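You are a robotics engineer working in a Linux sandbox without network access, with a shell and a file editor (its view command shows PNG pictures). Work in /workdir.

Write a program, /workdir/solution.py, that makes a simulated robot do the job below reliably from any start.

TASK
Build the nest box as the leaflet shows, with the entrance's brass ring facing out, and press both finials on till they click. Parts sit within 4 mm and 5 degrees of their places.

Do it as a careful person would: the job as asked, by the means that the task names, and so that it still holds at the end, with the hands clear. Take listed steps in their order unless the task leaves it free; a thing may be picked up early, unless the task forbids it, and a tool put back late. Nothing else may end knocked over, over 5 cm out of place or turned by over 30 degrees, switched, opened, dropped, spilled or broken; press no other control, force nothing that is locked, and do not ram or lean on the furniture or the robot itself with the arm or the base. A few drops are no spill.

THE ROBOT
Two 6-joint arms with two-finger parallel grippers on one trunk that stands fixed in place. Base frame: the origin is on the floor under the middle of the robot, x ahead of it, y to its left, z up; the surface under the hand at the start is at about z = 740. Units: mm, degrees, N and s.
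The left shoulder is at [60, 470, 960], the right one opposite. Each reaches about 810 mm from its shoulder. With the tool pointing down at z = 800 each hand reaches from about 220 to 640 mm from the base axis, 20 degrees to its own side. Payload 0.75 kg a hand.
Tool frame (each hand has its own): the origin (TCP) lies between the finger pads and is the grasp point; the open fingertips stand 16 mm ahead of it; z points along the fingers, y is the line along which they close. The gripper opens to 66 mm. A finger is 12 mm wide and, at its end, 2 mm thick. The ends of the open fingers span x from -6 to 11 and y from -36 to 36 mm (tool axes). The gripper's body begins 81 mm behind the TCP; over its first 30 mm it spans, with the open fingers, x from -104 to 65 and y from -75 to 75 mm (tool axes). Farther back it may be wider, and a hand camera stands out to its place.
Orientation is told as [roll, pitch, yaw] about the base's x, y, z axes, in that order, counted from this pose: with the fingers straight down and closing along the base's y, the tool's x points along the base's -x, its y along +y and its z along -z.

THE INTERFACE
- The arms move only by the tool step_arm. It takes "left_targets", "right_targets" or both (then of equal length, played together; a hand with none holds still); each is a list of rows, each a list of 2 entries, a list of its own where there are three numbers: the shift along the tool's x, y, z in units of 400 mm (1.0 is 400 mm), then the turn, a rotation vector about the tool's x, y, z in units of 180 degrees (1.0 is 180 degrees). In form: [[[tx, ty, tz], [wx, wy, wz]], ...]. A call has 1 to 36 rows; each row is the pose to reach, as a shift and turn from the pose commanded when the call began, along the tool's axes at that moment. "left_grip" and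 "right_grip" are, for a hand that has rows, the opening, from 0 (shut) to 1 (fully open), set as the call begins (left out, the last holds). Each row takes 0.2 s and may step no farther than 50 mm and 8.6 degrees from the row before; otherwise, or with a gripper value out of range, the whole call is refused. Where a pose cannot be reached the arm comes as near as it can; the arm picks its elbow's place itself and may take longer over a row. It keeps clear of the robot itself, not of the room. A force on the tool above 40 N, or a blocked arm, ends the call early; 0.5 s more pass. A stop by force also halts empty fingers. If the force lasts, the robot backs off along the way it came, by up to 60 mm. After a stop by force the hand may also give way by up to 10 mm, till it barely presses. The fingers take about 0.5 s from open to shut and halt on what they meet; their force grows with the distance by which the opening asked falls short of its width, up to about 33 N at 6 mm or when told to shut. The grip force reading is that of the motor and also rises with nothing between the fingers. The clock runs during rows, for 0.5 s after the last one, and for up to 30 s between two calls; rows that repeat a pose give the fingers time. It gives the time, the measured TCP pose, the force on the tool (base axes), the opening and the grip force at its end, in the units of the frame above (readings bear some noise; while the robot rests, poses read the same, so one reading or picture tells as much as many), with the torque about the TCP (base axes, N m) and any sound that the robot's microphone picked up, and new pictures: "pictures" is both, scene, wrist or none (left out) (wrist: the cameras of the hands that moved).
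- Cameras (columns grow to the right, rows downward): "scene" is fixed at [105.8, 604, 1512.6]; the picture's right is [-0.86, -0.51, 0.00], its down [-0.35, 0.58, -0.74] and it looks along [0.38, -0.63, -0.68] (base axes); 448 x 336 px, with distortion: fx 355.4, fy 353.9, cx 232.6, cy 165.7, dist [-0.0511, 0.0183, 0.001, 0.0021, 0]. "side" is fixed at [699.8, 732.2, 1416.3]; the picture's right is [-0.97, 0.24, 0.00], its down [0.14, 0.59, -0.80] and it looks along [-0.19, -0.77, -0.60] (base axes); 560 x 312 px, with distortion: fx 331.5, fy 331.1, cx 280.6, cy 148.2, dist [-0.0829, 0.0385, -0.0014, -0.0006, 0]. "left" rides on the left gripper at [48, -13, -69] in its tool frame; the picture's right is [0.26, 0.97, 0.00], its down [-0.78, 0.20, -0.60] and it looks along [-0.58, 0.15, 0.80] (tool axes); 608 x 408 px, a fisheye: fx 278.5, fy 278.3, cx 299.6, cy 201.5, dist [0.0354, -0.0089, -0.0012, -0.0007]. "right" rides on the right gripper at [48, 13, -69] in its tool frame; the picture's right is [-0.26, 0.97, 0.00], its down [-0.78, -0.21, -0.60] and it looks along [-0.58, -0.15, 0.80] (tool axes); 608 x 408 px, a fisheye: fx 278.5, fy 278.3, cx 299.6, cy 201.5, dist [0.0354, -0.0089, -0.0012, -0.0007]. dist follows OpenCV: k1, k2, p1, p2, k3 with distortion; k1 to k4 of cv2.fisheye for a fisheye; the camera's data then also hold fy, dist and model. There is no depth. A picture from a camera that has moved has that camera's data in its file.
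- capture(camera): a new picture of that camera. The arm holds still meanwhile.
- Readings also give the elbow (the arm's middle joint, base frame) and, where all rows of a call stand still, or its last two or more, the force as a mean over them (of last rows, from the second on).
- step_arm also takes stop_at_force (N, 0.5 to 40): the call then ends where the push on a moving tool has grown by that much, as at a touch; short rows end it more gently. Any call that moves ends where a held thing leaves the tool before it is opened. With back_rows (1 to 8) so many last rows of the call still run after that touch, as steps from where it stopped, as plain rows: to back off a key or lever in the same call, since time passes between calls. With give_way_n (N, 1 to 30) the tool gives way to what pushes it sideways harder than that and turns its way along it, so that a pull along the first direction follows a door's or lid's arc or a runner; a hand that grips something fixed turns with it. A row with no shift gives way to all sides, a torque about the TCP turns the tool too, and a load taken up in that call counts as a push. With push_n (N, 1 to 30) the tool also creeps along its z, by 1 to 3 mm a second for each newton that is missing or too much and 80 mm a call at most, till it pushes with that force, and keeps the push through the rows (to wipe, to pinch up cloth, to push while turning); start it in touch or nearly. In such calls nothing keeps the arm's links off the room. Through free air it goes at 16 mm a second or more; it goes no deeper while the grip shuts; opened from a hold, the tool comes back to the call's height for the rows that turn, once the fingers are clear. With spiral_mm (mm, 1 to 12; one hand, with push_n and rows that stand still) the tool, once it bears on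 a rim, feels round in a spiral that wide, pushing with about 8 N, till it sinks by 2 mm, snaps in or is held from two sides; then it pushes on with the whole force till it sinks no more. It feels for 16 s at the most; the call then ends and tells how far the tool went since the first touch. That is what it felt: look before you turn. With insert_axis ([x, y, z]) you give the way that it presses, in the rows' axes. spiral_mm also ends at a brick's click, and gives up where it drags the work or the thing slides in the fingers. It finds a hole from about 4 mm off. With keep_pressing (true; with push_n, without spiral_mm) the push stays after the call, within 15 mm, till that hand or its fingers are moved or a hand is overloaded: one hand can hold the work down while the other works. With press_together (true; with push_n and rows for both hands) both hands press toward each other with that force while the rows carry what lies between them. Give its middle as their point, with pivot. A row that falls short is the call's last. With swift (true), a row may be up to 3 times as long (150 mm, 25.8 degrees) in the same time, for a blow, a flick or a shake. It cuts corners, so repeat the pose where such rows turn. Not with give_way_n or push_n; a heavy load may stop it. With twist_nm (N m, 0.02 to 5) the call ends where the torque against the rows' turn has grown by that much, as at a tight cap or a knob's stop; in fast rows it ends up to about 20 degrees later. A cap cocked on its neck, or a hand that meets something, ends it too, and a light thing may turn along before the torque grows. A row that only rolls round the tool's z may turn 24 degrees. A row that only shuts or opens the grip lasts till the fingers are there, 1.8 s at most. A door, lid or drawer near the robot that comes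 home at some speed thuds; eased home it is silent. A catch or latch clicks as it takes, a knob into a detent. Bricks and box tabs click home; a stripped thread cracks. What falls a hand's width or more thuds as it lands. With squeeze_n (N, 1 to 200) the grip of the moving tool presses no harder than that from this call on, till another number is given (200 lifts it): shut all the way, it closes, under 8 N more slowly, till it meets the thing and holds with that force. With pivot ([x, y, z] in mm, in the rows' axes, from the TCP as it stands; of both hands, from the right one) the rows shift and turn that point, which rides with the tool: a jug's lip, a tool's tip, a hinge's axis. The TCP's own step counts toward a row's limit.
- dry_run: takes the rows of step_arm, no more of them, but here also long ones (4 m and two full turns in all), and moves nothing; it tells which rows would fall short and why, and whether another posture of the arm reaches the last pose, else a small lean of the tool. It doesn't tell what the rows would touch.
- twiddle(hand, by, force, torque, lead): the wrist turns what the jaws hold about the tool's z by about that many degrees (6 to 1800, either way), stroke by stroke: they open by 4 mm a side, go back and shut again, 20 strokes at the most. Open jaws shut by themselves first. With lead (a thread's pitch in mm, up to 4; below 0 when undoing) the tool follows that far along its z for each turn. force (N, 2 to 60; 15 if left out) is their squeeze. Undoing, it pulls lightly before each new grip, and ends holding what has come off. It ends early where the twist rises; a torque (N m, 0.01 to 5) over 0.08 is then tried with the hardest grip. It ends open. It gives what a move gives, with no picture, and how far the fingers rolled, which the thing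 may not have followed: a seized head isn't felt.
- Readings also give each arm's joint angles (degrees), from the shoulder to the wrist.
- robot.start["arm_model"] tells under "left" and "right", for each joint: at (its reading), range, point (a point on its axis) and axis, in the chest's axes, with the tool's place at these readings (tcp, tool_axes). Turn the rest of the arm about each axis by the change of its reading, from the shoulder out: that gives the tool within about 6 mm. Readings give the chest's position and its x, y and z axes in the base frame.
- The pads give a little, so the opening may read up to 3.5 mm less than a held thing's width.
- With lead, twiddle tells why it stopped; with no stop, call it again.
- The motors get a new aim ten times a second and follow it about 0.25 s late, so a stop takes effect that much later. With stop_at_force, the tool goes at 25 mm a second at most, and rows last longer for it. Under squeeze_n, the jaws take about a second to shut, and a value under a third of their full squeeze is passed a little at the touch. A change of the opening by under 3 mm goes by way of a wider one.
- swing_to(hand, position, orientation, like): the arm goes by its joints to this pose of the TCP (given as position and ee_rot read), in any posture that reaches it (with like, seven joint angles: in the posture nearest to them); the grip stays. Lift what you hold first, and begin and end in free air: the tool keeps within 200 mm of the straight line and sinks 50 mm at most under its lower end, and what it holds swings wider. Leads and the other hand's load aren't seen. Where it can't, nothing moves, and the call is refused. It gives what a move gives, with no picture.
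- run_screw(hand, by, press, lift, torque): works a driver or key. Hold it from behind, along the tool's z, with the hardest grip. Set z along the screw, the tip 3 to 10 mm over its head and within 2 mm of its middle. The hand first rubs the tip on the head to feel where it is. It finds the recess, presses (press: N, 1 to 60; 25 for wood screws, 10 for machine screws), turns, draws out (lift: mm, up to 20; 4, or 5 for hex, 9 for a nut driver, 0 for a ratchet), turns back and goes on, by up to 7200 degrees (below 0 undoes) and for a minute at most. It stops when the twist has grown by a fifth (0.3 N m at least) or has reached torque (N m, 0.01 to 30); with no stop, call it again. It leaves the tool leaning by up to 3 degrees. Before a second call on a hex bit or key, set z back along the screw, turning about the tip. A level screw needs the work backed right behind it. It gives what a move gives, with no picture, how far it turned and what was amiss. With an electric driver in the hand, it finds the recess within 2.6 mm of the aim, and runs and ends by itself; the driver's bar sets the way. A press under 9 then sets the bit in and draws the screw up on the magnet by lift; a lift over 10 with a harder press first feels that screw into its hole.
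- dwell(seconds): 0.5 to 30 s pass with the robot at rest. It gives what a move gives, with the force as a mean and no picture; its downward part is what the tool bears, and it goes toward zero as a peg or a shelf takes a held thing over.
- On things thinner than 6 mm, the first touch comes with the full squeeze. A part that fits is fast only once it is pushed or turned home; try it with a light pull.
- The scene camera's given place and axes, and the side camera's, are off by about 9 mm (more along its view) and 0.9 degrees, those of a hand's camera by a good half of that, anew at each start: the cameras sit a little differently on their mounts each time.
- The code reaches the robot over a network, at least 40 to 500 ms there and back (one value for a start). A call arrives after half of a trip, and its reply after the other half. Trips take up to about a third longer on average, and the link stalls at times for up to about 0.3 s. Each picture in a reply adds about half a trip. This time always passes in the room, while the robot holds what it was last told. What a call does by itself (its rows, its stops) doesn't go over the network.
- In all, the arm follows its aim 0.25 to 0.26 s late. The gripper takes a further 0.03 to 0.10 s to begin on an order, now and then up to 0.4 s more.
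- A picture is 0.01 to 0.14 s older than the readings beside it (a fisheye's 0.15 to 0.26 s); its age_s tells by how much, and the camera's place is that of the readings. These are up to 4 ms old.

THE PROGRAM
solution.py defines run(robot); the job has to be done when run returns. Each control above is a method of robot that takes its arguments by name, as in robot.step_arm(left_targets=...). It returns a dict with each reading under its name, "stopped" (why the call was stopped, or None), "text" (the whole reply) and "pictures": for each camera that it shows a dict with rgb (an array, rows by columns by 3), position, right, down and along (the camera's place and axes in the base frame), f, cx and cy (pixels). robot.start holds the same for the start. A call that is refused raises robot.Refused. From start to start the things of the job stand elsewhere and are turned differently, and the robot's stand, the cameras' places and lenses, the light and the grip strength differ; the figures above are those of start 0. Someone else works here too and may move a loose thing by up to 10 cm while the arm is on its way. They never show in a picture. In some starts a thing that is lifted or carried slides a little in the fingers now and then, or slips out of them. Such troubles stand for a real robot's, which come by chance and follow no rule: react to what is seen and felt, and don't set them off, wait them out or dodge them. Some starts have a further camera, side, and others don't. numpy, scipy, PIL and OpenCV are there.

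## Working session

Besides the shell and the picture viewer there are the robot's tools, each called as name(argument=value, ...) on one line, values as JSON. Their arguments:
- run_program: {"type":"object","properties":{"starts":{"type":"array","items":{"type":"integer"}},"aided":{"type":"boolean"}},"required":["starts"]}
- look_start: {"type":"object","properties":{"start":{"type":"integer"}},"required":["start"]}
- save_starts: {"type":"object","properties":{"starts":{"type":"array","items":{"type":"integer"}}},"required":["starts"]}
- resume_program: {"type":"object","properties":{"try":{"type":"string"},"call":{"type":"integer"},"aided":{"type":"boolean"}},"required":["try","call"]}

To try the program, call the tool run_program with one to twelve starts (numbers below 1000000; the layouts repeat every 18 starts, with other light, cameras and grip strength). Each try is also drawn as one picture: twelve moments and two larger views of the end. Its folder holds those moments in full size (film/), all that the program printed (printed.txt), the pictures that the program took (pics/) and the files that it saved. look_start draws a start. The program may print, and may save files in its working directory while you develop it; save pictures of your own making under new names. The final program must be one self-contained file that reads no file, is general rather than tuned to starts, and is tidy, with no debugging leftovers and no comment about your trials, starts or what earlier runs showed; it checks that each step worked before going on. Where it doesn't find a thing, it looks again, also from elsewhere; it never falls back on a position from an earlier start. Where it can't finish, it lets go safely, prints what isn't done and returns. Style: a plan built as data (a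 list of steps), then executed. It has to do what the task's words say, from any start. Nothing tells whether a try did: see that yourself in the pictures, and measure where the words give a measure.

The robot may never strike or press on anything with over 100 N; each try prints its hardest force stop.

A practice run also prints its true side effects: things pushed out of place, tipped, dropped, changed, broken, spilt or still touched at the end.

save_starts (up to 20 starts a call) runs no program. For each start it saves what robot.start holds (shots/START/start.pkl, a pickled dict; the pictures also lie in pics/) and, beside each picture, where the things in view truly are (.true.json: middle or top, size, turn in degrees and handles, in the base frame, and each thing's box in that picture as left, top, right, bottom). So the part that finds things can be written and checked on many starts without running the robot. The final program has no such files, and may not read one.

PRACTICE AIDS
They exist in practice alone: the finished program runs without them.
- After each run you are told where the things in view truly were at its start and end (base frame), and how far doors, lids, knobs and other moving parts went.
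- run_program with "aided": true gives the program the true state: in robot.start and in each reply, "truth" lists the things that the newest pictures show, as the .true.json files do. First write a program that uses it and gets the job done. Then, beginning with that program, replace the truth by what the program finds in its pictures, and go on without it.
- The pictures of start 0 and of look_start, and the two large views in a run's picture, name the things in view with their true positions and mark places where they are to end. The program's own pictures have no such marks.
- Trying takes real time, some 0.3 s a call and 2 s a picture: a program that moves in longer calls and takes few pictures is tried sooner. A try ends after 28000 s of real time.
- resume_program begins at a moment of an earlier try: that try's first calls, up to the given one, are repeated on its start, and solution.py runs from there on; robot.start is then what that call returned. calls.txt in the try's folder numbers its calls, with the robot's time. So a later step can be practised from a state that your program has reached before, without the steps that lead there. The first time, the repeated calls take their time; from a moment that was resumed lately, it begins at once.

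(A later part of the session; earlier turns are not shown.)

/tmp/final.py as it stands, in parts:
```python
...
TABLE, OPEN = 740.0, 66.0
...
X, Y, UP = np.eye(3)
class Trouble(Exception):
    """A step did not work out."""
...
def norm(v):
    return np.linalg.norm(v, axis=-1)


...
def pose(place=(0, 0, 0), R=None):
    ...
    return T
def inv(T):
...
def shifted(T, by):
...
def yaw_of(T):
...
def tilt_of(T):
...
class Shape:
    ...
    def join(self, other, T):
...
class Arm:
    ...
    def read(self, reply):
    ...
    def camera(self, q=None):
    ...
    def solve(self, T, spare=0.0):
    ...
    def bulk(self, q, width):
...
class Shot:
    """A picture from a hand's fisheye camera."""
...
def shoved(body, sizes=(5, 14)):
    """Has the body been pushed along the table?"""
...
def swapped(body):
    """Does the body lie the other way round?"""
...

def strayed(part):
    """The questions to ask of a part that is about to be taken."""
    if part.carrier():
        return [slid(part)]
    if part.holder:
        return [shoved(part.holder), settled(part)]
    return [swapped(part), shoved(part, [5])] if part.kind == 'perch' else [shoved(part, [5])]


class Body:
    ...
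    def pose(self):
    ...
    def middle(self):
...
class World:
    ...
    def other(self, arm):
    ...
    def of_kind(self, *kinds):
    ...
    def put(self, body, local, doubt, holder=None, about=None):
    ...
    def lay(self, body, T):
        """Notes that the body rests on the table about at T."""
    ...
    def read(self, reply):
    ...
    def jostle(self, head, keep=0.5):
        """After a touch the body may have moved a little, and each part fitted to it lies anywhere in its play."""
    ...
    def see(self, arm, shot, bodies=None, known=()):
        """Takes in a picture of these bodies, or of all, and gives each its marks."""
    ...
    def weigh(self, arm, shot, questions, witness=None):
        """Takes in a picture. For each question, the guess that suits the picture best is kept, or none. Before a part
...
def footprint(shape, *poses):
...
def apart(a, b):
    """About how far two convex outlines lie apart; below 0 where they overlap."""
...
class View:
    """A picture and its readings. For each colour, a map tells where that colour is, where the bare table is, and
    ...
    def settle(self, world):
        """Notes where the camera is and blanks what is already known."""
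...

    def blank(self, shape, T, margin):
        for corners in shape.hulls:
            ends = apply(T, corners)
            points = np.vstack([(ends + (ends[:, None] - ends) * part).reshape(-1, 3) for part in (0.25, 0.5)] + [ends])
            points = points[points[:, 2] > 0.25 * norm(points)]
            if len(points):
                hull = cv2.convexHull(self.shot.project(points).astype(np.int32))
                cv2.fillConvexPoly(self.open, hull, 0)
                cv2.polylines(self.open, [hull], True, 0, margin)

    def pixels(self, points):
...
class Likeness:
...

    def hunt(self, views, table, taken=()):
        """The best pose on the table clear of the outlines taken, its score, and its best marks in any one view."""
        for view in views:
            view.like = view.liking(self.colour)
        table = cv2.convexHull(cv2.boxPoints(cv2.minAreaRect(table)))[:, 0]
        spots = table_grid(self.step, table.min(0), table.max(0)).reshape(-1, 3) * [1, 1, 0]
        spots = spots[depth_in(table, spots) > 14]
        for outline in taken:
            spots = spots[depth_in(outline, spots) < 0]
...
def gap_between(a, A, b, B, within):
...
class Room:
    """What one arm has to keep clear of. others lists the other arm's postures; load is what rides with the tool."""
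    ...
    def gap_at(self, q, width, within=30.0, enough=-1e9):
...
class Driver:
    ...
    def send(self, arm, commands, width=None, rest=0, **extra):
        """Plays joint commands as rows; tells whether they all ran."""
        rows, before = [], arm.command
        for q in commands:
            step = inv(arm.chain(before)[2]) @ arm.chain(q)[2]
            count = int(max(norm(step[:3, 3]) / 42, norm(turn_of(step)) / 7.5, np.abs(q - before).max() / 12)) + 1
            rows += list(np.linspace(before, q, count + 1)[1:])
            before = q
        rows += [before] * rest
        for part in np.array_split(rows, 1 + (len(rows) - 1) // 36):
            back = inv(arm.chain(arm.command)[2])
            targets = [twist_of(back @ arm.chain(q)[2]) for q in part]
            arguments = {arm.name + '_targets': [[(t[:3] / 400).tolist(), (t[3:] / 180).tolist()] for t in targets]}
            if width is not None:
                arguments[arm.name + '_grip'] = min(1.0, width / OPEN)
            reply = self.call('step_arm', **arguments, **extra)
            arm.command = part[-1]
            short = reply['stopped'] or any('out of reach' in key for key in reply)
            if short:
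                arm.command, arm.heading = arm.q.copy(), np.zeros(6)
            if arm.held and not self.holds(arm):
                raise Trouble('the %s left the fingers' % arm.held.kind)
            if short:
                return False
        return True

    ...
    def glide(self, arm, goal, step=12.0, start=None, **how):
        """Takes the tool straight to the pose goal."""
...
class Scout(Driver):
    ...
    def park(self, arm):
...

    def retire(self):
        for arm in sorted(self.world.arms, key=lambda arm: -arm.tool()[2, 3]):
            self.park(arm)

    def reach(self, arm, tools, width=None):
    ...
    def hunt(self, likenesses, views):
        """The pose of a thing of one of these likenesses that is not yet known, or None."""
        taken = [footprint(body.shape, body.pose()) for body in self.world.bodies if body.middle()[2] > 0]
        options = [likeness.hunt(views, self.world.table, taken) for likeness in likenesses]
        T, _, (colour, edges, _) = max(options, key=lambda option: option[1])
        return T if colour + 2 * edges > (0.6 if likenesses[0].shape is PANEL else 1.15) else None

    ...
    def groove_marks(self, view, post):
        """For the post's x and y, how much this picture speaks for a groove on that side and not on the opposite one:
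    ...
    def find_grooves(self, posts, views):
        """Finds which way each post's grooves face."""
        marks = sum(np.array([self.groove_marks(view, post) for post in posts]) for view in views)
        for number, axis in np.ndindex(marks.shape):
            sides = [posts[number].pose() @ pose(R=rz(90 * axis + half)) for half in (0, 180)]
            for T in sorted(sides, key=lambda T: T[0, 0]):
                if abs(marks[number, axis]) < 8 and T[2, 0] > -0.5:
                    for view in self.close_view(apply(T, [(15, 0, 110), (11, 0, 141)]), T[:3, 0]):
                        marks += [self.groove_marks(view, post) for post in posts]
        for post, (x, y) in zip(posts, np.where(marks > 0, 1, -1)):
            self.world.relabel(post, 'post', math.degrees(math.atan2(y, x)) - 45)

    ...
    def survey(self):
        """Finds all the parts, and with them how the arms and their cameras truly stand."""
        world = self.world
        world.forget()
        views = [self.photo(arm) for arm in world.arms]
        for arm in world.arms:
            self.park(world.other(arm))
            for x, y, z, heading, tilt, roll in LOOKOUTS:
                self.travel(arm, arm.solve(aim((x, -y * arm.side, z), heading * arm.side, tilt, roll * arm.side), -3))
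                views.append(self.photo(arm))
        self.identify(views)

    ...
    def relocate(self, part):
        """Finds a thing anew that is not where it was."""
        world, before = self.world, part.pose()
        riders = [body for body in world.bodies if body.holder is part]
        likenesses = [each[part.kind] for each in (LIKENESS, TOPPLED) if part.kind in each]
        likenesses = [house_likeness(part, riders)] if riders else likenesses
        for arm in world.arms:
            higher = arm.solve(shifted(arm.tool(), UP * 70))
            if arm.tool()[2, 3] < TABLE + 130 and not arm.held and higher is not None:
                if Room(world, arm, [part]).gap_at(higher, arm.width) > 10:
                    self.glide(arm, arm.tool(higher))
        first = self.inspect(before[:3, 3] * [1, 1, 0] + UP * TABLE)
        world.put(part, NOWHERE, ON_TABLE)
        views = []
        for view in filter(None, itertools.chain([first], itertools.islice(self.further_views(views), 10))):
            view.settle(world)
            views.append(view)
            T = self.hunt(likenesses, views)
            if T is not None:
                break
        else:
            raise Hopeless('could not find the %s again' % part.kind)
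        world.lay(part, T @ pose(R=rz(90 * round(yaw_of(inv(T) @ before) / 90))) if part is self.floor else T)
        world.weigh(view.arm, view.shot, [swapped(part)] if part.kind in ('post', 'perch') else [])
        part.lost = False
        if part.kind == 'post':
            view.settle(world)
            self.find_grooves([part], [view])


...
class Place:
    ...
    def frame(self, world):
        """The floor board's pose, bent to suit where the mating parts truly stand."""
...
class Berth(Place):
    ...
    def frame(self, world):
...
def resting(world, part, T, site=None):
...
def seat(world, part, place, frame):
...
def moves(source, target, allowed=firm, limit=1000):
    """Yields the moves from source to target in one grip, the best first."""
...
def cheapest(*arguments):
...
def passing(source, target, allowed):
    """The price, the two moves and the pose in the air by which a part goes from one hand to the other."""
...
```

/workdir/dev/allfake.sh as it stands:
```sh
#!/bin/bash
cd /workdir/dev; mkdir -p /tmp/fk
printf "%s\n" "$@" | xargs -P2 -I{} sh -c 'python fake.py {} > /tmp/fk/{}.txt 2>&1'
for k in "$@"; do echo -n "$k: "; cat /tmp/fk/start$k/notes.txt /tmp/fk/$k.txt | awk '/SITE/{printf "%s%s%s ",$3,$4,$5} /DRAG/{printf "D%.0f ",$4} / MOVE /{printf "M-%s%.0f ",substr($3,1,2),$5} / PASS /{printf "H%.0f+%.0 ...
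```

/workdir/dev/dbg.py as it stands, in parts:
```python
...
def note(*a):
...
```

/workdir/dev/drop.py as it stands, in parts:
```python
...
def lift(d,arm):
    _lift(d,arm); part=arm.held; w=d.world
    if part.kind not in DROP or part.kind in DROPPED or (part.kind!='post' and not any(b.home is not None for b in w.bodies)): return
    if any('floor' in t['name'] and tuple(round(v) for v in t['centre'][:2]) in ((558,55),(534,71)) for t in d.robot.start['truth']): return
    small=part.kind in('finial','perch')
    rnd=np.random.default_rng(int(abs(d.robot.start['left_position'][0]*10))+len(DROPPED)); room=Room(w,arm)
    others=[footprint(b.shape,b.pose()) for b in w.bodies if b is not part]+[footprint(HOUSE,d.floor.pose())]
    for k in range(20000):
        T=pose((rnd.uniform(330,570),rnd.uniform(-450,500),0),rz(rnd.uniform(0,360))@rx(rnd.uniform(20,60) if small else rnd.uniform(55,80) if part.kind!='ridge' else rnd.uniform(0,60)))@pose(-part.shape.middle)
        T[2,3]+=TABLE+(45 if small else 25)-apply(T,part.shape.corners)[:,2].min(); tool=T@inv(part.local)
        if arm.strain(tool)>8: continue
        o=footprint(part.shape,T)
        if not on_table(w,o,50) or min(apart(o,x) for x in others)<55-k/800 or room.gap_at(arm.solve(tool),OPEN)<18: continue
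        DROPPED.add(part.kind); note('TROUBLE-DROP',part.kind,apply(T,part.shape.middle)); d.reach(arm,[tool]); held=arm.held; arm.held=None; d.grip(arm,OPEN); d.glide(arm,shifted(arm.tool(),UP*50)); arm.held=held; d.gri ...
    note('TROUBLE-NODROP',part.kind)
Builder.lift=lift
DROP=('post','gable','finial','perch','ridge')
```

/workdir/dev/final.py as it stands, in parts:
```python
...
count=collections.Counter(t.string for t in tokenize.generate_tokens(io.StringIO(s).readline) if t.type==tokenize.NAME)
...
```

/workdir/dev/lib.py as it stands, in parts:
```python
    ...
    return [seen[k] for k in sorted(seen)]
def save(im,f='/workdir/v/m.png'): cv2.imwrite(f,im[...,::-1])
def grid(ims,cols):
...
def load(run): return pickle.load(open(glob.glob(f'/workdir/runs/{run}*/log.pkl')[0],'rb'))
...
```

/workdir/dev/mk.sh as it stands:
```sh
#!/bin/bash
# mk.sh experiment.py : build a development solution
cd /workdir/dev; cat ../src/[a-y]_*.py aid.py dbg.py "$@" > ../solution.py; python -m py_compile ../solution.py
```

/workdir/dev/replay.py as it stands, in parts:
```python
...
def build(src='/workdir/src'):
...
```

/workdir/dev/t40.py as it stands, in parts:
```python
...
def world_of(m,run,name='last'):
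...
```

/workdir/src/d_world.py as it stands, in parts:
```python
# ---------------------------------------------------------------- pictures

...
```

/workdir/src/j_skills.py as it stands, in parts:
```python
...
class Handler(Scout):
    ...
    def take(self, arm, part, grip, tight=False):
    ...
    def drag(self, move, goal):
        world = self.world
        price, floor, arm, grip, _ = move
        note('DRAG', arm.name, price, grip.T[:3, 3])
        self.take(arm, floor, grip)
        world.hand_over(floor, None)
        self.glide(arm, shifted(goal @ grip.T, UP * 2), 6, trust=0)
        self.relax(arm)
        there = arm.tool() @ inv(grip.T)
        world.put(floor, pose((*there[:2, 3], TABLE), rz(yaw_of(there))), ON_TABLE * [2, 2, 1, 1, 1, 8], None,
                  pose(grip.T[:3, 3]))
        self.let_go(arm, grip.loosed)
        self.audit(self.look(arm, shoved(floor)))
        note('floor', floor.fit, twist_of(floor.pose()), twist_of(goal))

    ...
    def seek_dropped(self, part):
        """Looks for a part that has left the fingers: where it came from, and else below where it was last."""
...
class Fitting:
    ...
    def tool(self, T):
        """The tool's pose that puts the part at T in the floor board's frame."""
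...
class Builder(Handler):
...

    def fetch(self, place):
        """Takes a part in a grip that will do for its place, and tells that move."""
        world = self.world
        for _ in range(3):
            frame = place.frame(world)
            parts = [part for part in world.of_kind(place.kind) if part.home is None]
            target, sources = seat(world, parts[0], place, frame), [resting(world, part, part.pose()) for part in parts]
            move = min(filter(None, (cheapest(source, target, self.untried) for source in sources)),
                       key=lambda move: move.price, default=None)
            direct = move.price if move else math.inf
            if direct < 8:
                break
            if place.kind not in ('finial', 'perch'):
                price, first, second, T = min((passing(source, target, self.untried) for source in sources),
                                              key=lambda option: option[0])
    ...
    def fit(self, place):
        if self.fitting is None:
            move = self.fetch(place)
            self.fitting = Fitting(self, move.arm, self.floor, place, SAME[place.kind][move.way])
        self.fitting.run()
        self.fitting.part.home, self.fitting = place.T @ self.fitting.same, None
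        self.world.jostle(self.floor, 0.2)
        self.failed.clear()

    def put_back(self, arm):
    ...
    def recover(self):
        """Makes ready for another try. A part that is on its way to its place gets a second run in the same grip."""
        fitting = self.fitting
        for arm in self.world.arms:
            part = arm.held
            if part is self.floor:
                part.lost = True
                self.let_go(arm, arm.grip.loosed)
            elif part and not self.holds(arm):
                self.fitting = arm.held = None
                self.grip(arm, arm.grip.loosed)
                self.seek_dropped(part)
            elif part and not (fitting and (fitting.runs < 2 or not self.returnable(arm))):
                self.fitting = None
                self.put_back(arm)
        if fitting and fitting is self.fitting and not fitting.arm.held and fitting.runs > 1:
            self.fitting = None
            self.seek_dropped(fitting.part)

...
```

View /workdir/runs/023_start95/film.png

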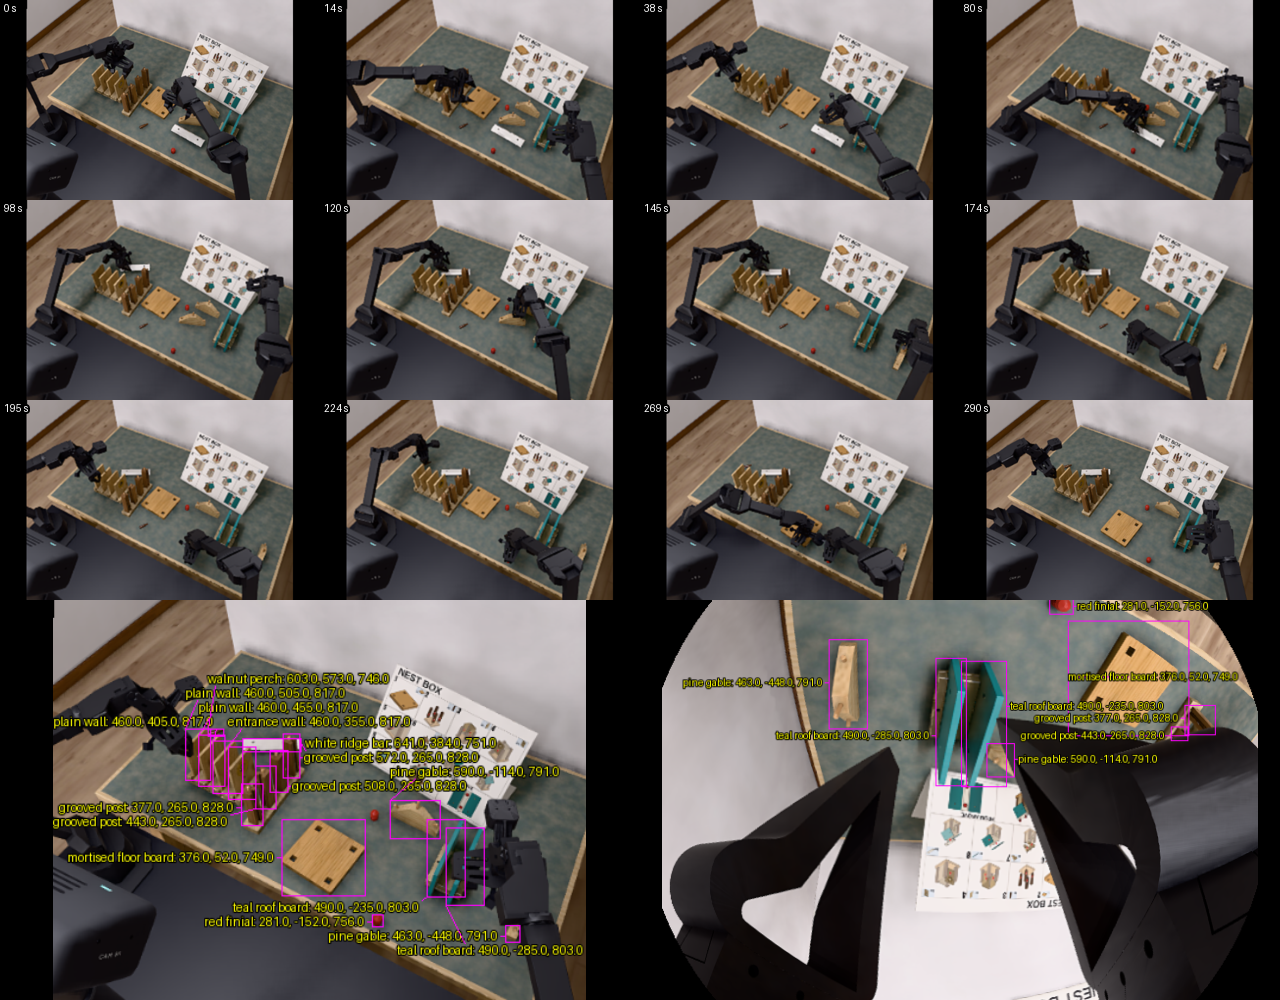

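```bash
cd /workdir/dev; awk '$1>=110 && $1<=122' ../runs/023_start99/notes.txt | cut -c1-170; awk '$1>=165 && $1<=215' ../runs/023_start99/notes.txt | grep "PASS\|held\|sighted\|DONE\|width" | cut -c1-170; echo; awk '$1>=553 && $1<=622' ../runs/023_start90/notes.txt | grep -v "poor\|FIT\|hover" | cut -c1-150 | head -50; python - <<'E'
from t40 import *
m=build(); b=world_of(m,'023_start95'); w=b.world; L=load('023_start95'); w.read(L[95][2]); l,r=w.arms
print('model gap',min(m.gap_between(*a,*c,80) for a in l.bulk(l.q,l.width) for c in r.bulk(r.q,r.width)))
for run,ns in (('023_start90',(559,562,565,567,570,593,597,599,602,604,607,617)),('023_start99',(119,))):
    L=load(run)
    for n in ns: print(run,n,[(t['centre'],t['yaw']) for t in L[n][2].get('truth',[]) if ('finial' if '90' in run else 'post') in t['name']])
E
```

```text
112 TROUBLE the post left the fingers
117    poor post:33/99
119    poor post:15/186
119   hunt wood 1.0 0.68 2.83
119 RELOCATED post [534.9 472.7 740. ] [598.4 490.3 754. ] 0.92 [-1.  -0.1 -0. ]
119 votes [-6.5  0. ]
121 votes [-10.4   2. ]
167   held 0.91 [-0.3  0.1 -1.4  0.  -0.4 -0. ] 27.1
180 DONE 0.95 197 0.3 -0.25 [-0.3  0.   0.2  0.   0.1  0.3]
180 PASS left 7.64 1.02 [391.9  37.9 927.9] [ 0. -1. -0.] [-0.4  0.  -0.9]
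183   sighted 0.97 553 [-0.1  0.  -0.   0.   0.  -0.1]
187   width 26.9 32.8
189   held 0.95 [ 0.   0.  -0.6  0.1 -0.1 -0.1] 26.9
192   held 0.88 [-1.5  0.3  0.7  1.2 -0.5  0. ] 26.9
195   sighted 0.52 402 [-0.3  1.6 -5.2 -0.1  0.7  0.1]
198   width 27.3 32.7
203   held 0.54 [ 0.2 -0.4 -0.2 -1.2 -0.1  0.1] 27.3

553 TROUBLE the finial left the fingers
559   hunt red 1.0 0.55 2.53 0.98 0.15 1.79
559 RELOCATED finial [ 521.2 -109.6  740. ] [ 488.1 -161.5  740. ] 0.56 [-0.  0.  1.]
562   sighted 0.34 147 [ 0. -0. -0.  0.  0.  0.]
562 TROUBLE things are not where they were
565   hunt red 0.99 0.58 2.58 0.98 0.34 2.17
565 RELOCATED finial [ 488.2 -161.5  740. ] [ 490.  -166.5  740. ] 0.52 [-0. -0.  1.]
567   sighted 0.21 146 [0. 0. 0. 0. 0. 0.]
567 TROUBLE things are not where they were
570   hunt red 0.98 0.59 2.61 0.98 0.34 2.15
570 RELOCATED finial [ 490.  -166.5  740. ] [ 488.2 -163.8  740. ] 0.49 [0. 0. 1.]
572   sighted 0.68 146 [ 0.  -0.  -0.  -0.  -0.   0.6]
574   at grip 1.24 1.11
575   width 20.6 24.7
577   held 0.74 [ 0.2 -0.1 -2.4  0.4 -1.8 -0.4] 20.3
580   held 0.76 [ 1.5 -0.2 -2.3  0.2 -6.4 -0.1] 20.2
583   watched 0.62 0.87 [-2.  -0.3 15.7 -0.4  0.3 -0.3] [ 0.4 -0.9 -0.2]
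585   felt [-0.3  1.   2.7  0.   0.   0.2]
585   tap [-0.3  1.   2.7  0.   0.   0.2] IN
586   ! None {'heard': 'snap'}
586   in -1.0 [ 0.3  1.7  1.2  0.3 -0.1  0.1] [6.9 8.9 9.9]
588   watched 0.78 0.91 [ 0.3  0.2  1.8 -2.6  0.3 -0.2] 
588   seated [ 0.3  0.2  1.8 -2.6  0.3 -0.2] True True
591 DONE 0.87 136 0.08 -0.81 [ 0.1  0.2  0.8  0.8 -1.1 -0.1]
591 STEP 16
591 KEPT k16 time 1643.9
593   sighted 0.29 134 [0. 0. 0. 0. 0. 0.]
593 TROUBLE things are not where they were
597   hunt red 1.0 0.58 2.55 1.0 0.17 1.85
597 RELOCATED finial [ 488.2 -163.8  740. ] [ 490.9 -162.4  740. ] 0.48 [0. 0. 1.]
599   sighted 0.42 132 [0. 0. 0. 0. 0. 0.]
599 TROUBLE things are not where they were
602   hunt red 1.0 0.56 2.53 0.98 0.17 1.8
602 RELOCATED finial [ 490.9 -162.4  740. ] [ 490.  -161.7  740. ] 0.52 [ 0. -0.  1.]
604   sighted 0.25 134 [-0. -0.  0.  0.  0.  0.]
604 TROUBLE things are not where they were
607   hunt red 1.0 0.53 2.49 0.98 0.15 1.83
607 RELOCATED finial [ 490.  -161.7  740. ] [ 490.4 -162.   740. ] 0.61 [ 0. -0.  1.]
609   sighted 0.34 131 [-0. -0.  0.  0.  0.  0.]
609 TROUBLE things are not where they were
612   hunt red 0.73 0.59 2.32 0.92 0.33 2.07
612 RELOCATED finial [ 490.4 -162.   740. ] [ 490.9 -168.7  740. ] 0.63 [-0. -0.  1.]
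614   sighted 0.17 136 [-0.  0.  0.  0.  0.  0.]
614 TROUBLE things are not where they were
617   hunt red 0.75 0.6 2.4 0.97 0.37 2.21
617 RELOCATED finial [ 490.9 -168.7  740. ] [ 490.8 -165.6  740. ] 0.62 [-0.  0.  1.]
620   sighted 0.62 96 [1.  1.5 0.  0.  0.  1.4]
622   at grip 1.19 0.73
model gap -16.375900772130677
023_start90 559 [([677.0, -300.0, 756.0], -51.0)]
023_start90 562 [([677.0, -300.0, 756.0], -51.0)]
023_start90 565 [([677.0, -300.0, 756.0], -51.0)]
023_start90 567 [([677.0, -300.0, 756.0], -51.0)]
023_start90 570 [([677.0, -300.0, 756.0], -51.0)]
023_start90 593 [([437.0, 28.0, 1008.0], 19.0)]
023_start90 597 [([437.0, 28.0, 1008.0], 19.0)]
023_start90 599 [([437.0, 28.0, 1008.0], 19.0)]
023_start90 602 [([437.0, 28.0, 1008.0], 19.0)]
023_start90 604 [([437.0, 28.0, 1008.0], 19.0)]
023_start90 607 [([437.0, 28.0, 1008.0], 19.0)]
023_start90 617 [([437.0, 28.0, 1008.0], 19.0)]
023_start99 119 [([432.0, -75.0, 826.0], 84.0), ([526.0, 483.0, 754.0], -136.0), ([557.0, 115.0, 828.0], 0.0), ([622.0, 115.0, 828.0], -90.0)]
```

```bash
cd /workdir/dev; python - <<'E'
from lib import *
T=[]
for run,ns in (('023_start90',(559,562,593,620)),('023_start94',(573,575,619,623)),('023_start96',(581,583,598,608))):
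    L=load(run)
    for n in ns:
        while L[n][0]!='capture': n-=1
        im=list(L[n][2]['pictures'].values())[0]['rgb']; r,g,b=np.moveaxis(im.astype(int),-1,0)
        mk=((r>1.9*g)&(r>70)).astype(np.uint8); k,lab,st,ce=cv2.connectedComponentsWithStats(mk); i=1+st[1:,4].argmax(); x,y=ce[i].astype(int)
        c=cv2.resize(np.pad(im,((50,50),(50,50),(0,0)))[y:y+100,x:x+100],(260,260),interpolation=cv2.INTER_CUBIC).copy(); cv2.putText(c,f'{run[-2:]} {n}',(4,18),0,.6,(255,255,0),2); T.append(c[...,::-1])
cv2.imwrite('/workdir/v/m.png',np.vstack([np.hstack(T[i:i+4]) for i in (0,4,8)]))
E
```

```text
(no output)
```

View /workdir/v/m.png

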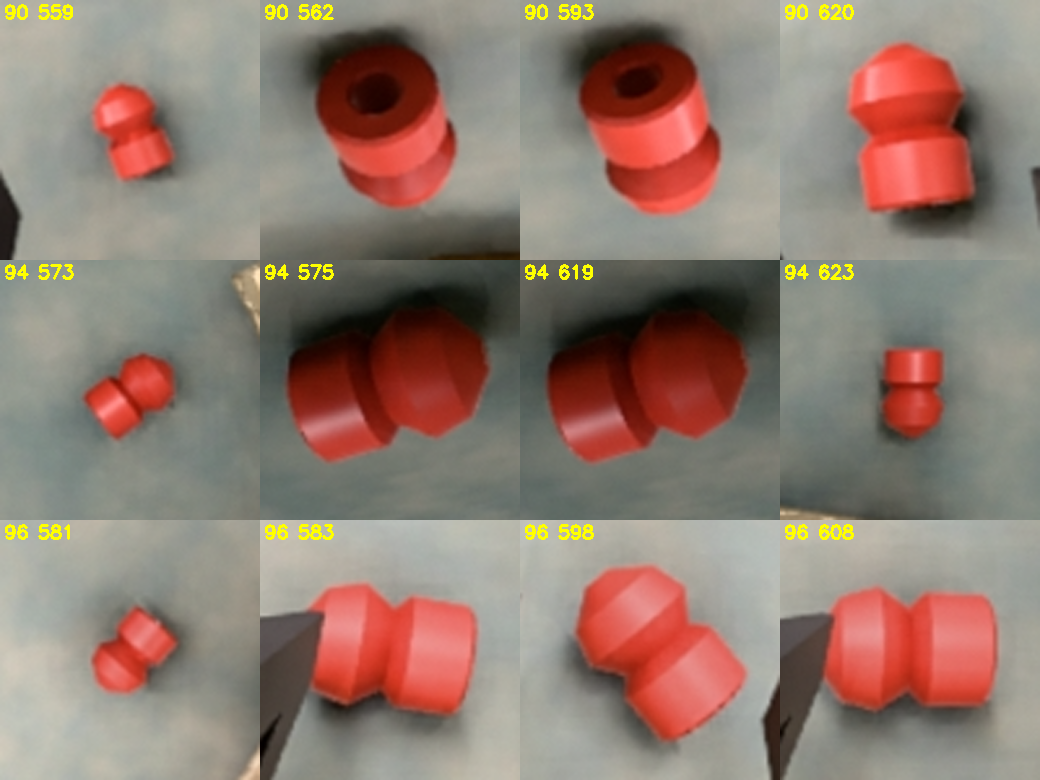

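```bash
cd /workdir; python - <<'E'
def sub(p,a,b):
    s=open(p).read(); assert s.count(a)==1,(p,a,s.count(a)); open(p,'w').write(s.replace(a,b))
p='src/h_scout.py'
sub(p,"""    def retire(self):
        for arm in sorted(self.world.arms, key=lambda arm: -arm.tool()[2, 3]):
            self.park(arm)
""","""    def rise(self, arm):
        \"\"\"Takes a low, empty hand straight up from among the things on the table, if there is room for that.\"\"\"
        higher = arm.solve(shifted(arm.tool(), UP * 70))
        if arm.tool()[2, 3] < TABLE + 130 and not arm.held and higher is not None:
            if Room(self.world, arm).gap_at(higher, arm.width) > 10:
                self.glide(arm, arm.tool(higher))

    def retire(self):
        \"\"\"Takes both hands clear, the higher one first unless the other is in its way.\"\"\"
        arms = sorted(self.world.arms, key=lambda arm: -arm.tool()[2, 3])
        for arm in arms:
            with contextlib.suppress(Trouble):
                self.rise(arm)
                self.park(arm)
        for arm in arms:
            self.park(arm)
""")
sub(p,"""            higher = arm.solve(shifted(arm.tool(), UP * 70))
            if arm.tool()[2, 3] < TABLE + 130 and not arm.held and higher is not None:
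                if Room(world, arm, [part]).gap_at(higher, arm.width) > 10:
                    self.glide(arm, arm.tool(higher))
""","""            self.rise(arm)
""")
sub(p,"""        marks = sum(np.array([self.groove_marks(view, post) for post in posts]) for view in views)
""","""        marks = np.ones((len(posts), 2))
        for view in views:
            marks += [self.groove_marks(view, post) for post in posts]
""")
sub(p,"""        T, _, (colour, edges, _) = max(options, key=lambda option: option[1])
""","""        covers = [likeness.cover(views, T) for likeness, (T, _, _) in zip(likenesses, options)]
        note('  cover', *covers)
        T, _, (colour, edges, _) = options[np.argmax(covers)]
""")
sub(p,"""        world.weigh(view.arm, view.shot, [swapped(part)] if part.kind in ('post', 'perch') else [])
""","""        world.weigh(view.arm, view.shot, [swapped(part)] if reversible(part) else [])
""")
p='src/d_world.py'
sub(p,"""def strayed(part):""","""def reversible(part):
    \"\"\"Whether the part lies so that its ends are easily taken for each other.\"\"\"
    return part.kind == 'perch' or (part.kind in ('post', 'finial') and tilt_of(part.pose()) > 45)


def strayed(part):""")
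sub(p,"if part.kind == 'perch' else [shoved(part, [5])]","if reversible(part) else [shoved(part, [5])]")
p='src/e_find.py'
sub(p,"""    def hunt(self, views, table, taken=()):""","""    def cover(self, views, T):
        \"\"\"How many pixels of its colour the thing would account for at the pose T, less those that speak against it.\"\"\"
        total = 0.0
        for view in [] if T is None else views:
            inside = np.zeros_like(view.like)
            view.paint(inside, self.shape, view.back @ T, 1, 1)
            total += (inside * view.like).sum()
        return total

    def hunt(self, views, table, taken=()):""")
sub(p,"""    def blank(self, shape, T, margin):
        for corners""","""    def blank(self, shape, T, margin):
        self.paint(self.open, shape, T, 0, margin)

    def paint(self, image, shape, T, value, margin):
        for corners""")
sub(p,"""                cv2.fillConvexPoly(self.open, hull, 0)
                cv2.polylines(self.open, [hull], True, 0, margin)
""","""                cv2.fillConvexPoly(image, hull, value)
                cv2.polylines(image, [hull], True, value, margin)
""")
p='src/j_skills.py'
sub(p,"""        self.take(arm, floor, grip)
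""","""        self.park(world.other(arm))
        self.take(arm, floor, grip)
""")
sub(p,"""            self.fitting = None
            self.seek_dropped(fitting.part)
""","""            self.fitting = None
            self.seek_dropped(fitting.part)
        if not any(arm.held for arm in self.world.arms):
            self.retire()
""")
sub(p,"""    def fetch(self, place):""","""    def choice(self, kind):
        \"\"\"The parts to choose from; one that stands wrongly in the box, or has fallen and can be taken, goes first.\"\"\"
        parts = [part for part in self.world.of_kind(kind) if part.home is None]
        for part in parts:
            spot = resting(self.world, part, part.pose()) if tilt_of(part.pose()) > 45 else None
            if part.holder is self.floor or (spot and cheapest(spot, spot, anyhow)):
                return [part]
        return parts

    def fetch(self, place):""")
sub(p,"""            frame = place.frame(world)
            parts = [part for part in world.of_kind(place.kind) if part.home is None]
""","""            frame, parts = place.frame(world), self.choice(place.kind)
""")
sub(p,"""        self.fitting.part.home, self.fitting = place.T @ self.fitting.same, None
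        self.world.jostle(self.floor, 0.2)
        self.failed.clear()
""","""        part, home, self.fitting = self.fitting.part, place.T @ self.fitting.same, None
        self.failed.clear()
        if part.kind == 'post' and part.origin[0] in (None, self.floor):
            self.retire()
            self.find_grooves([part], [])
            if abs(yaw_of(inv(home) @ part.local)) > 45:
                raise Trouble('the grooves of a post face the wrong way')
        part.home = home
        self.world.jostle(self.floor, 0.2)
""")
E
python dev/final.py /tmp/final.py; cd dev; cat > t43.py <<'E'
# offline: relocation of dropped things from logged pictures
from t40 import *
m=build(); np.set_printoptions(precision=2,suppress=True)
def rel(run,k,kind,n,n2=None):
    b=world_of(m,run,k); w=b.world; L=load(run)
    def view(n):
        while L[n][0]!='capture': n-=1
        arm=next(a for a in w.arms if a.name==L[n][1]['camera']); j=n
        while L[j][0]!='step_arm': j-=1
        w.read(L[j][2]); return m.View(arm,m.Shot(L[n][2]['pictures'][arm.name]),L[j][2])
    v=view(n); parts=[p for p in w.of_kind(kind) if p.home is None]
    part=min(parts,key=lambda p:np.linalg.norm(p.middle()[:2]-v.arm.camera()[:2,3]))
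    w.put(part,m.NOWHERE,m.ON_TABLE); w.see(v.arm,v.shot); v.settle(w)
    out=[]; m.note=lambda *a:out.append(' '.join(str(round(float(x),2)) if not isinstance(x,str) else x for x in a))
    T=b.hunt([e[kind] for e in (m.LIKENESS,m.TOPPLED) if kind in e],[v])
    if T is None: print(run,n,out,None); return
    w.lay(part,T); w.weigh(v.arm,v.shot,[m.swapped(part)] if m.reversible(part) else [])
    s=f'{part.middle().round()} {part.pose()[:3,2]} fit {part.fit:.2f}'
    if n2: v=view(n2); w.weigh(v.arm,v.shot,m.strayed(part)); s+=f' | close {part.middle().round()} {part.pose()[:3,2]} fit {part.fit:.2f}'
    print(run[4:],n,*out,s)
for a in [('023_start90','k16','finial',597,599),('023_start90','k16','finial',602,604),('023_start90','k16','finial',617,620),('023_start94','k16','finial',623,625),('023_start94','k16','finial',628,630),('023_start96','last','finial',581,583),('023_start96','last','finial',596,598),
          ('023_start110','k15','finial',499,502),('023_start96','k10','gable',399),('023_start94','k11','gable',420),('021_start86','k10','gable',342)]:
    try: rel(*a)
    except Exception as e: print(a,repr(e))
E
python t43.py
```

```text
used once: ['__len__']
unused in firm {'arm'}
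unused in anyhow {'arm', 'grip'}
unused in frame {'world'}
undefined: set()
2578 lines
start90 597   hunt red 1.0 0.56 2.55 1.0 0.17 1.85   cover 336.0 633.0 [ 486. -154.  751.] [-0.39  0.92  0.03] fit 0.96 | close [ 485. -154.  751.] [-0.4   0.92  0.03] fit 0.92
start90 602   hunt red 1.0 0.56 2.53 0.98 0.17 1.8   cover 333.8 618.7 [ 485. -154.  751.] [-0.39  0.92  0.03] fit 0.97 | close [ 485. -154.  751.] [-0.38  0.92  0.03] fit 0.96
start90 617   hunt red 0.75 0.6 2.4 0.97 0.37 2.21   cover 189.3 534.7 [ 485. -154.  751.] [-0.39  0.92  0.03] fit 1.00 | close [ 485. -154.  751.] [-0.4   0.92  0.03] fit 0.80
start94 623   hunt red 0.96 0.58 2.53 1.0 0.17 1.87   cover 312.4 634.8 [ 472. -289.  751.] [0.99 0.14 0.03] fit 0.79 | close [ 472. -289.  751.] [0.99 0.13 0.03] fit 0.66
start94 628   hunt red 0.98 0.59 2.55 0.99 0.19 1.84   cover 327.3 612.2 [ 472. -289.  751.] [0.99 0.15 0.03] fit 0.82 | close [ 472. -289.  751.] [0.99 0.14 0.03] fit 0.64
start96 581   hunt red 0.75 0.52 2.22 0.96 0.27 2.01   cover 176.6 463.0 [339. 372. 751.] [-0.2  -0.98  0.03] fit 0.97 | close [339. 372. 751.] [-0.2  -0.98  0.03] fit 0.74
start96 596   hunt red 0.63 0.52 2.11 0.83 0.21 1.74   cover 320.2 416.6 [339. 372. 751.] [-0.19 -0.98  0.03] fit 0.95 | close [340. 372. 751.] [-0.2  -0.98  0.03] fit 0.71
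start110 499   hunt red 0.81 0.47 2.1 0.69 0.11 1.23   cover 168.7 99.5 [ 491. -205.  757.] [-0.  0.  1.] fit 0.94 | close [ 490. -204.  756.] [-0.  0.  1.] fit 0.78
start96 399   hunt wood 0.98 0.7 2.88 0.12 0.48 1.47   cover 4436.6 -201.7 [ 349. -447.  792.] [-0. -0.  1.] fit 0.88
start94 420   hunt wood 0.62 0.31 1.47 0.83 0.16 1.37   cover 3404.1 2055.9 [ 472. -400.  792.] [0. 0. 1.] fit 0.94
start86 342   hunt wood 0.91 0.07 1.55 0.58 0.55 2.05   cover 2827.3 5036.5 [ 485. -502.  752.] [ 0.03 -1.   -0.  ] fit 0.83
```

```bash
cd /workdir/dev; cat > t44.py <<'E'
from t40 import *
import re
m=build()
for f in sorted(glob.glob('/workdir/runs/0[12][0-9]_*/notes.txt')):
    run=f.split('/')[-2]
    if int(run[:3])<14: continue
    lines=open(f).read().split('\n'); k=None; L=None; done=0
    for l in lines:
        p=l.split()
        if len(p)>2 and p[1]=='KEPT': k=p[2]
        if len(p)>2 and p[1]=='RELOCATED' and p[2] in('finial','gable') and k and done<2 and run not in('023_start90','023_start94','023_start96'):
            done+=1; n=int(p[0]); kind=p[2]; was=np.array(re.findall(r'\[([^\]]*)\]',l)[0].split(),float)
            try:
                b=world_of(m,run,k); w=b.world; L=L or load(run)
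                while L[n][0]!='capture': n-=1
                arm=next(a for a in w.arms if a.name==L[n][1]['camera']); j=n
                while L[j][0]!='step_arm': j-=1
                w.read(L[j][2]); v=m.View(arm,m.Shot(L[n][2]['pictures'][arm.name]),L[j][2])
                part=min([q for q in w.of_kind(kind) if q.home is None],key=lambda q:np.linalg.norm(q.middle()[:2]-was[:2]))
                w.put(part,m.NOWHERE,m.ON_TABLE); w.see(arm,v.shot); v.settle(w); out=[]
                m.note=lambda *a:out.append(a); b.hunt([e[kind] for e in (m.LIKENESS,m.TOPPLED)],[v])
                print(run,n,kind,'cover %.0f %.0f'%out[1][1:],'down %.2f'%-arm.camera()[2,2],l[l.rindex('['):])
            except Exception as e: print(run,n,repr(e)[:80])
E
timeout 550 python t44.py
```

```text
019_start66 28 finial cover 458 145 down 0.92 [285.4  97.5 740. ] 0.68
020_start73 474 finial cover 464 300 down 0.92 [ 466.2 -405.6  740. ] 0.94
020_start79 60 finial cover 443 307 down 0.92 [325.5  25.6 740. ] 0.9
021_start81 334 gable cover 4998 4110 down 0.98 [-0. -0.  1.]
021_start86 342 gable cover 2827 5036 down 0.93 [ 0. -1. -0.]
021_start88 341 gable cover 5065 8490 down 0.93 [-0.8 -0.5 -0. ]
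021_start89 343 gable cover 3979 2880 down 0.98 [-0.3 -0.9 -0. ]
023_start110 499 finial cover 169 100 down 0.93 [-0.  0.  1.]
```

```bash
cd /workdir/dev; awk '$1>=336 && $1<=362' ../runs/021_start89/notes.txt | grep -v poor | cut -c1-140 | head -14; python - <<'E'
from lib import *
L=load('021_start89'); print([(t['centre'],t['yaw']) for t in L[343][2]['truth'] if 'gable' in t['name']])
cv2.imwrite('/workdir/v/m.png',list(L[343][2]['pictures'].values())[0]['rgb'][...,::-1])
E
```

```text
336   ! None {'hardest press of base, trunk or arm so far': '39 N'}
337 MOVED 0.96 [-1.2  2.  -0.  -0.  -0.  -0. ]
337 FIT gable 2.1 right [ 581.2 -182.   791.5] z [-0.   0.6 -0.8] [-2.3  0.  50.2]
338   ! None {'hardest press of base, trunk or arm so far': '39 N'}
339   sighted 0.0 0 [-0. -0. -0.  0. -0. -0.]
339 TROUBLE things are not where they were
340   ! None {'hardest press of base, trunk or arm so far': '39 N'}
341   ! None {'hardest press of base, trunk or arm so far': '39 N'}
342   ! None {'hardest press of base, trunk or arm so far': '39 N'}
343   hunt wood 0.74 0.08 1.15 0.85 0.18 1.37
343 RELOCATED gable [ 581.2 -182.   740. ] [ 567.  -492.6  752. ] 0.75 [-0.3 -0.9 -0. ]
343 FIT gable 2.1 right [ 570.6 -248.7  947.2] z [ 0.   0.5 -0.9] [ 7.1  0.  46.7]
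344   ! None {'hardest press of base, trunk or arm so far': '39 N'}
345   ! None {'hardest press of base, trunk or arm so far': '39 N'}
[([532.0, -538.0, 752.0], 161.0), ([584.0, -185.0, 791.0], -90.0)]
```

View /workdir/v/m.png

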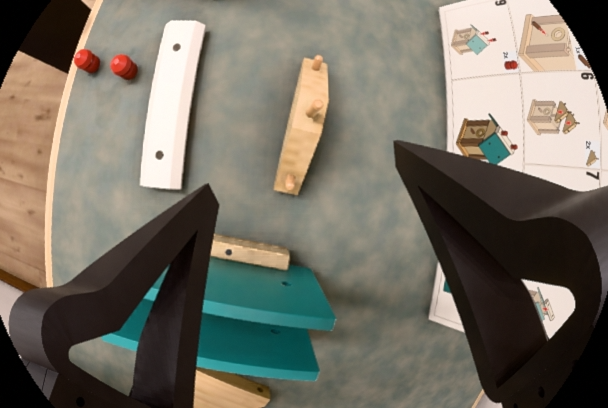

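```bash
cd /workdir/dev; python t40.py 023_start91 023_start93 023_start98 2>&1 | cut -c1-260; python - <<'E'
from t40 import *
m=build()
for run in ('023_start91','023_start93','023_start98'):
    b=world_of(m,run); w=b.world; part=next(p for p in w.of_kind('post') if abs(p.pose()[2,2])<.5)
    src=m.resting(w,part,part.pose()); fin=sum(np.isfinite(src.price[a][0]).sum() for a in w.arms)
    o=m.footprint(part.shape,part.pose())
    print(run,'reachable grips',fin,'free with posts standing',len(list(m.moves(src,src,m.anyhow))),'near',sorted((round(float(m.apart(o,m.footprint(x.shape,x.pose())))),x.kind) for x in w.bodies if x is not part)[:4])
E
```

```text
023_start91 [548.  92. 754.] [0.36 0.93 0.  ] [-0. -0.  1.]
 takes 0 []
   far right post None inf 1.0
   far left post None inf 1.0
   near right post None inf 0.9
   near left post None inf 0.6
023_start93 [573. 176. 754.] [-0.83  0.56 -0.  ] [-0.56 -0.83 -0.  ]
 takes 6 [('left', np.float64(3.3), [0.0, -1.0, -0.3], 106), ('left', np.float64(5.3), [0.0, -1.0, -0.3], 128), ('left', np.float64(5.6), [0.0, -1.0, -0.3], 65), ('left', np.float64(6.1), [0.0, -1.0, -0.3], 72), ('left', np.float64(10.5), [0.0, -1.0, -0.3], 40
   far right post 4.3 21.3 3.9
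   far left post None inf 2.2
   near right post 4.5 8.9 1.6
   near left post None inf 3.5
023_start98 [406. 412. 754.] [0.11 0.99 0.  ] [-0. -0.  1.]
 takes 6 [('left', np.float64(2.5), [-0.7, 0.0, -0.7], 106), ('left', np.float64(4.2), [-0.7, 0.0, -0.7], 128), ('left', np.float64(4.9), [-0.9, 0.0, -0.5], 128), ('left', np.float64(4.9), [-0.9, 0.0, -0.5], 128), ('left', np.float64(5.5), [-0.7, 0.0, -0.7], 1
   far right post 2.6 inf 4.5
   far left post 2.7 inf 3.5
   near right post None inf 4.5
   near left post None inf 2.9
023_start91 reachable grips 0 free with posts standing 0 near [(52, 'gable'), (62, 'floor'), (69, 'gable'), (72, 'post rack')]
023_start93 reachable grips 28 free with posts standing 6 near [(58, 'post rack'), (79, 'leaflet'), (95, 'floor'), (107, 'post')]
023_start98 reachable grips 70 free with posts standing 6 near [(23, 'wall rack'), (32, 'wall'), (33, 'finial'), (38, 'wall')]
```

```bash
cd /workdir; python - <<'E'
def sub(p,a,b):
    s=open(p).read(); assert s.count(a)==1,(p,a,s.count(a)); open(p,'w').write(s.replace(a,b))
p='src/j_skills.py'; s=open(p).read()
a=s.index("    def choice(self, kind):"); b=s.index("    def fetch(self, place):")
s=s[:a]+'''    def choice(self, place):
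        """The parts to choose from. A post that stands wrongly goes first, as does a fallen one that can get there."""
        world = self.world
        parts = [part for part in world.of_kind(place.kind) if part.home is None]
        for part in parts:
            if part.holder is self.floor:
                return [part]
            if part.kind == 'post' and part.holder is None:
                source, target = resting(world, part, part.pose()), seat(world, part, place, place.frame(world))
                if cheapest(source, target, self.untried) or passing(source, target, self.untried)[1]:
                    return [part]
        return parts

'''+s[b:]
open(p,'w').write(s)
sub(p,"self.choice(place.kind)","self.choice(place)")
p='dev/drop.py'
sub(p,"if any('floor' in t['name'] and tuple(round(v) for v in t['centre'][:2]) in ((558,55),(534,71)) for","if not any('floor' in t['name'] and tuple(round(v) for v in t['centre'][:2]) in ((560,15),(485,88),(534,-32)) for")
sub(p,"DROP=('post','gable','finial','perch','ridge')","DROP=('post','finial')")
E
python dev/final.py /tmp/final.py; cd dev; ./mk.sh; timeout 500 ./allfake.sh 5 13 2>&1 | tail -3; ./mk.sh drop.py; cd ..; rm -rf bak/src23; cp -r src bak/src23
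```

```text
used once: ['__len__']
unused in firm {'arm'}
unused in anyhow {'arm', 'grip'}
unused in frame {'world'}
undefined: set()
2582 lines
5: [365.45.] M-ga2 M-pe0 M-ri4 M-fi5 M-fi0 M-fi0 D0 pL1 t 285 cpu 106 pics 33
13: [365.30.] M-ga0 M-pe0 M-fi0 D0 pL2 t 198 cpu 60 pics 21
```

```bash
cd /workdir; tail -12 /tmp/fk/start13/notes.txt | cut -c1-200; cat /tmp/fk/13.txt | tail -5 | cut -c1-200; sed -n '/    def fit(self, place)/,/def put_back/p' src/j_skills.py; cat dev/fake.py | cut -c1-220
```

```text
  File "solution.py", line 2469, in fit
    self.find_grooves([part], [])
    ~~~~~~~~~~~~~~~~~^^^^^^^^^^^^
  File "solution.py", line 1598, in find_grooves
    for view in self.close_view(apply(T, [(15, 0, 110), (11, 0, 141)]), T[:3, 0]):
                ~~~~~~~~~~~~~~~^^^^^^^^^^^^^^^^^^^^^^^^^^^^^^^^^^^^^^^^^^^^^^^^^^
  File "solution.py", line 1585, in close_view
    view.settle(self.world)
    ^^^^^^^^^^^
AttributeError: 'bool' object has no attribute 'settle'

68 KEPT last time 197.6
Stopped: 'bool' object has no attribute 'settle'
Not done: fit the far right post; fit the far left post; fit the near right post; fit the near left post; fit the right wall; fit the back wall; fit the left wall; fit the entrance wall; fit the perch
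real 60 cpu 60
pics 21
    def fit(self, place):
        if self.fitting is None:
            move = self.fetch(place)
            self.fitting = Fitting(self, move.arm, self.floor, place, SAME[place.kind][move.way])
        self.fitting.run()
        part, home, self.fitting = self.fitting.part, place.T @ self.fitting.same, None
        self.failed.clear()
        if part.kind == 'post' and part.origin[0] in (None, self.floor):
            self.retire()
            self.find_grooves([part], [])
            if abs(yaw_of(inv(home) @ part.local)) > 45:
                raise Trouble('the grooves of a post face the wrong way')
        part.home = home
        self.world.jostle(self.floor, 0.2)

    def put_back(self, arm):
from lib import *
import lib, shutil
class Fake:
    """kinematics only; pictures are blank"""
    class Refused(Exception): pass
    def __init__(s,k):
        s.start=pickle.load(open(f'/workdir/shots/{k}/start.pkl','rb')); s.w=World(s.start); s.t=0
        s.cmd={a.name:a.read_pose(s.start) for a in s.w.arms}; s.width={a.name:66. for a in s.w.arms}; s.pics=0
    def reply(s):
        from scipy.spatial.transform import Rotation as Rot
        r=dict(time=s.t,stopped=None,text='',pictures={})
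        for a in s.w.arms:
            T=s.cmd[a.name]; q=a.solve_plain(T); n=a.name
            r.update({n+'_position':T[:3,3].tolist(),n+'_ee_rot':Rot.from_matrix(T[:3,:3]@DOWN).as_euler('xyz',degrees=True).tolist(),n+'_joint angles':np.insert(q,2,0).tolist(),n+'_gripper_width':s.width[n],n+'_force':[
        return r
    def step_arm(s,**kw):
        for n in s.cmd:
            if n+'_targets' in kw:
                B=s.cmd[n]; assert 1<=len(kw[n+'_targets'])<=36
                for t,w in kw[n+'_targets']:
                    T=B@pose(np.array(t)*400,turn(np.array(w)*180)); d=twist_of(inv(s.cmd[n])@T); assert norm(d[:3])<50 and norm(d[3:])<8.6; s.cmd[n]=T; s.t+=.2
                if n+'_grip' in kw: s.width[n]=kw[n+'_grip']*66 or s.want
        s.t+=.8; return s.reply()
def setup(k,F):
    g={}; exec(compile(open('/workdir/solution.py').read(),'solution.py','exec'),g); g['FRICTION']*=0; g['STIFFNESS']*=1e4
    def look(d,arm,*q):
        F.pics+=1
        for b in d.world.bodies: b.marks=g["Marks"](1.,100,50.,50.)
        return True
    B=g['Builder']; B.look=look; B.audit=lambda *a:None; co=B.close_on
    def close_on(d,arm,part,grip,there=True): F.want=grip.width-1; co(d,arm,part,grip,there)
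    B.close_on=close_on
    def survey(d):
        w=d.world; f=f'/workdir/dev/found{k}.pkl'; ts=truth_scene(pickle.load(open('/workdir/dev/truths.pkl','rb'))[k]); rnd=np.random.default_rng(int(os.environ.get('SEED',0)))
        x=[T for kind,T in ts if kind=='post rack'][0][0,3]-222; w.table=np.array([[x,-560],[x+600,-560],[x+600,650],[x,650]],np.float32)
        if os.path.exists(f): ts=[t for t in ts if t[0]!='finial']+[t for t in pickle.load(open(f,'rb')) if t[0] in('finial','leaflet')]
        off=rnd.normal(size=3)*[5,5,0]*(os.environ.get('SEED','0')!='0'); w.table=w.table+off[:2].astype(np.float32)
        for kind,T in ts: w.add(kind,shifted(T,off),ON_TABLE)
        f=d.floor; f.local=pose(f.local[:3,3],rz((yaw_of(f.local)+45)%90-45))
        if len(w.of_kind('finial'))<2: del g['PLAN'][-2]
        for a in w.arms: d.park(a)
    g['PLAN'][0]=('survey',survey); return g
if __name__=='__main__':
    k=int(sys.argv[1]); D='/tmp/fk/start%d'%k; shutil.rmtree(D,True); os.makedirs(D); os.chdir(D); F=Fake(k)
    setup(k,F)['run'](F); print('pics',F.pics)
```

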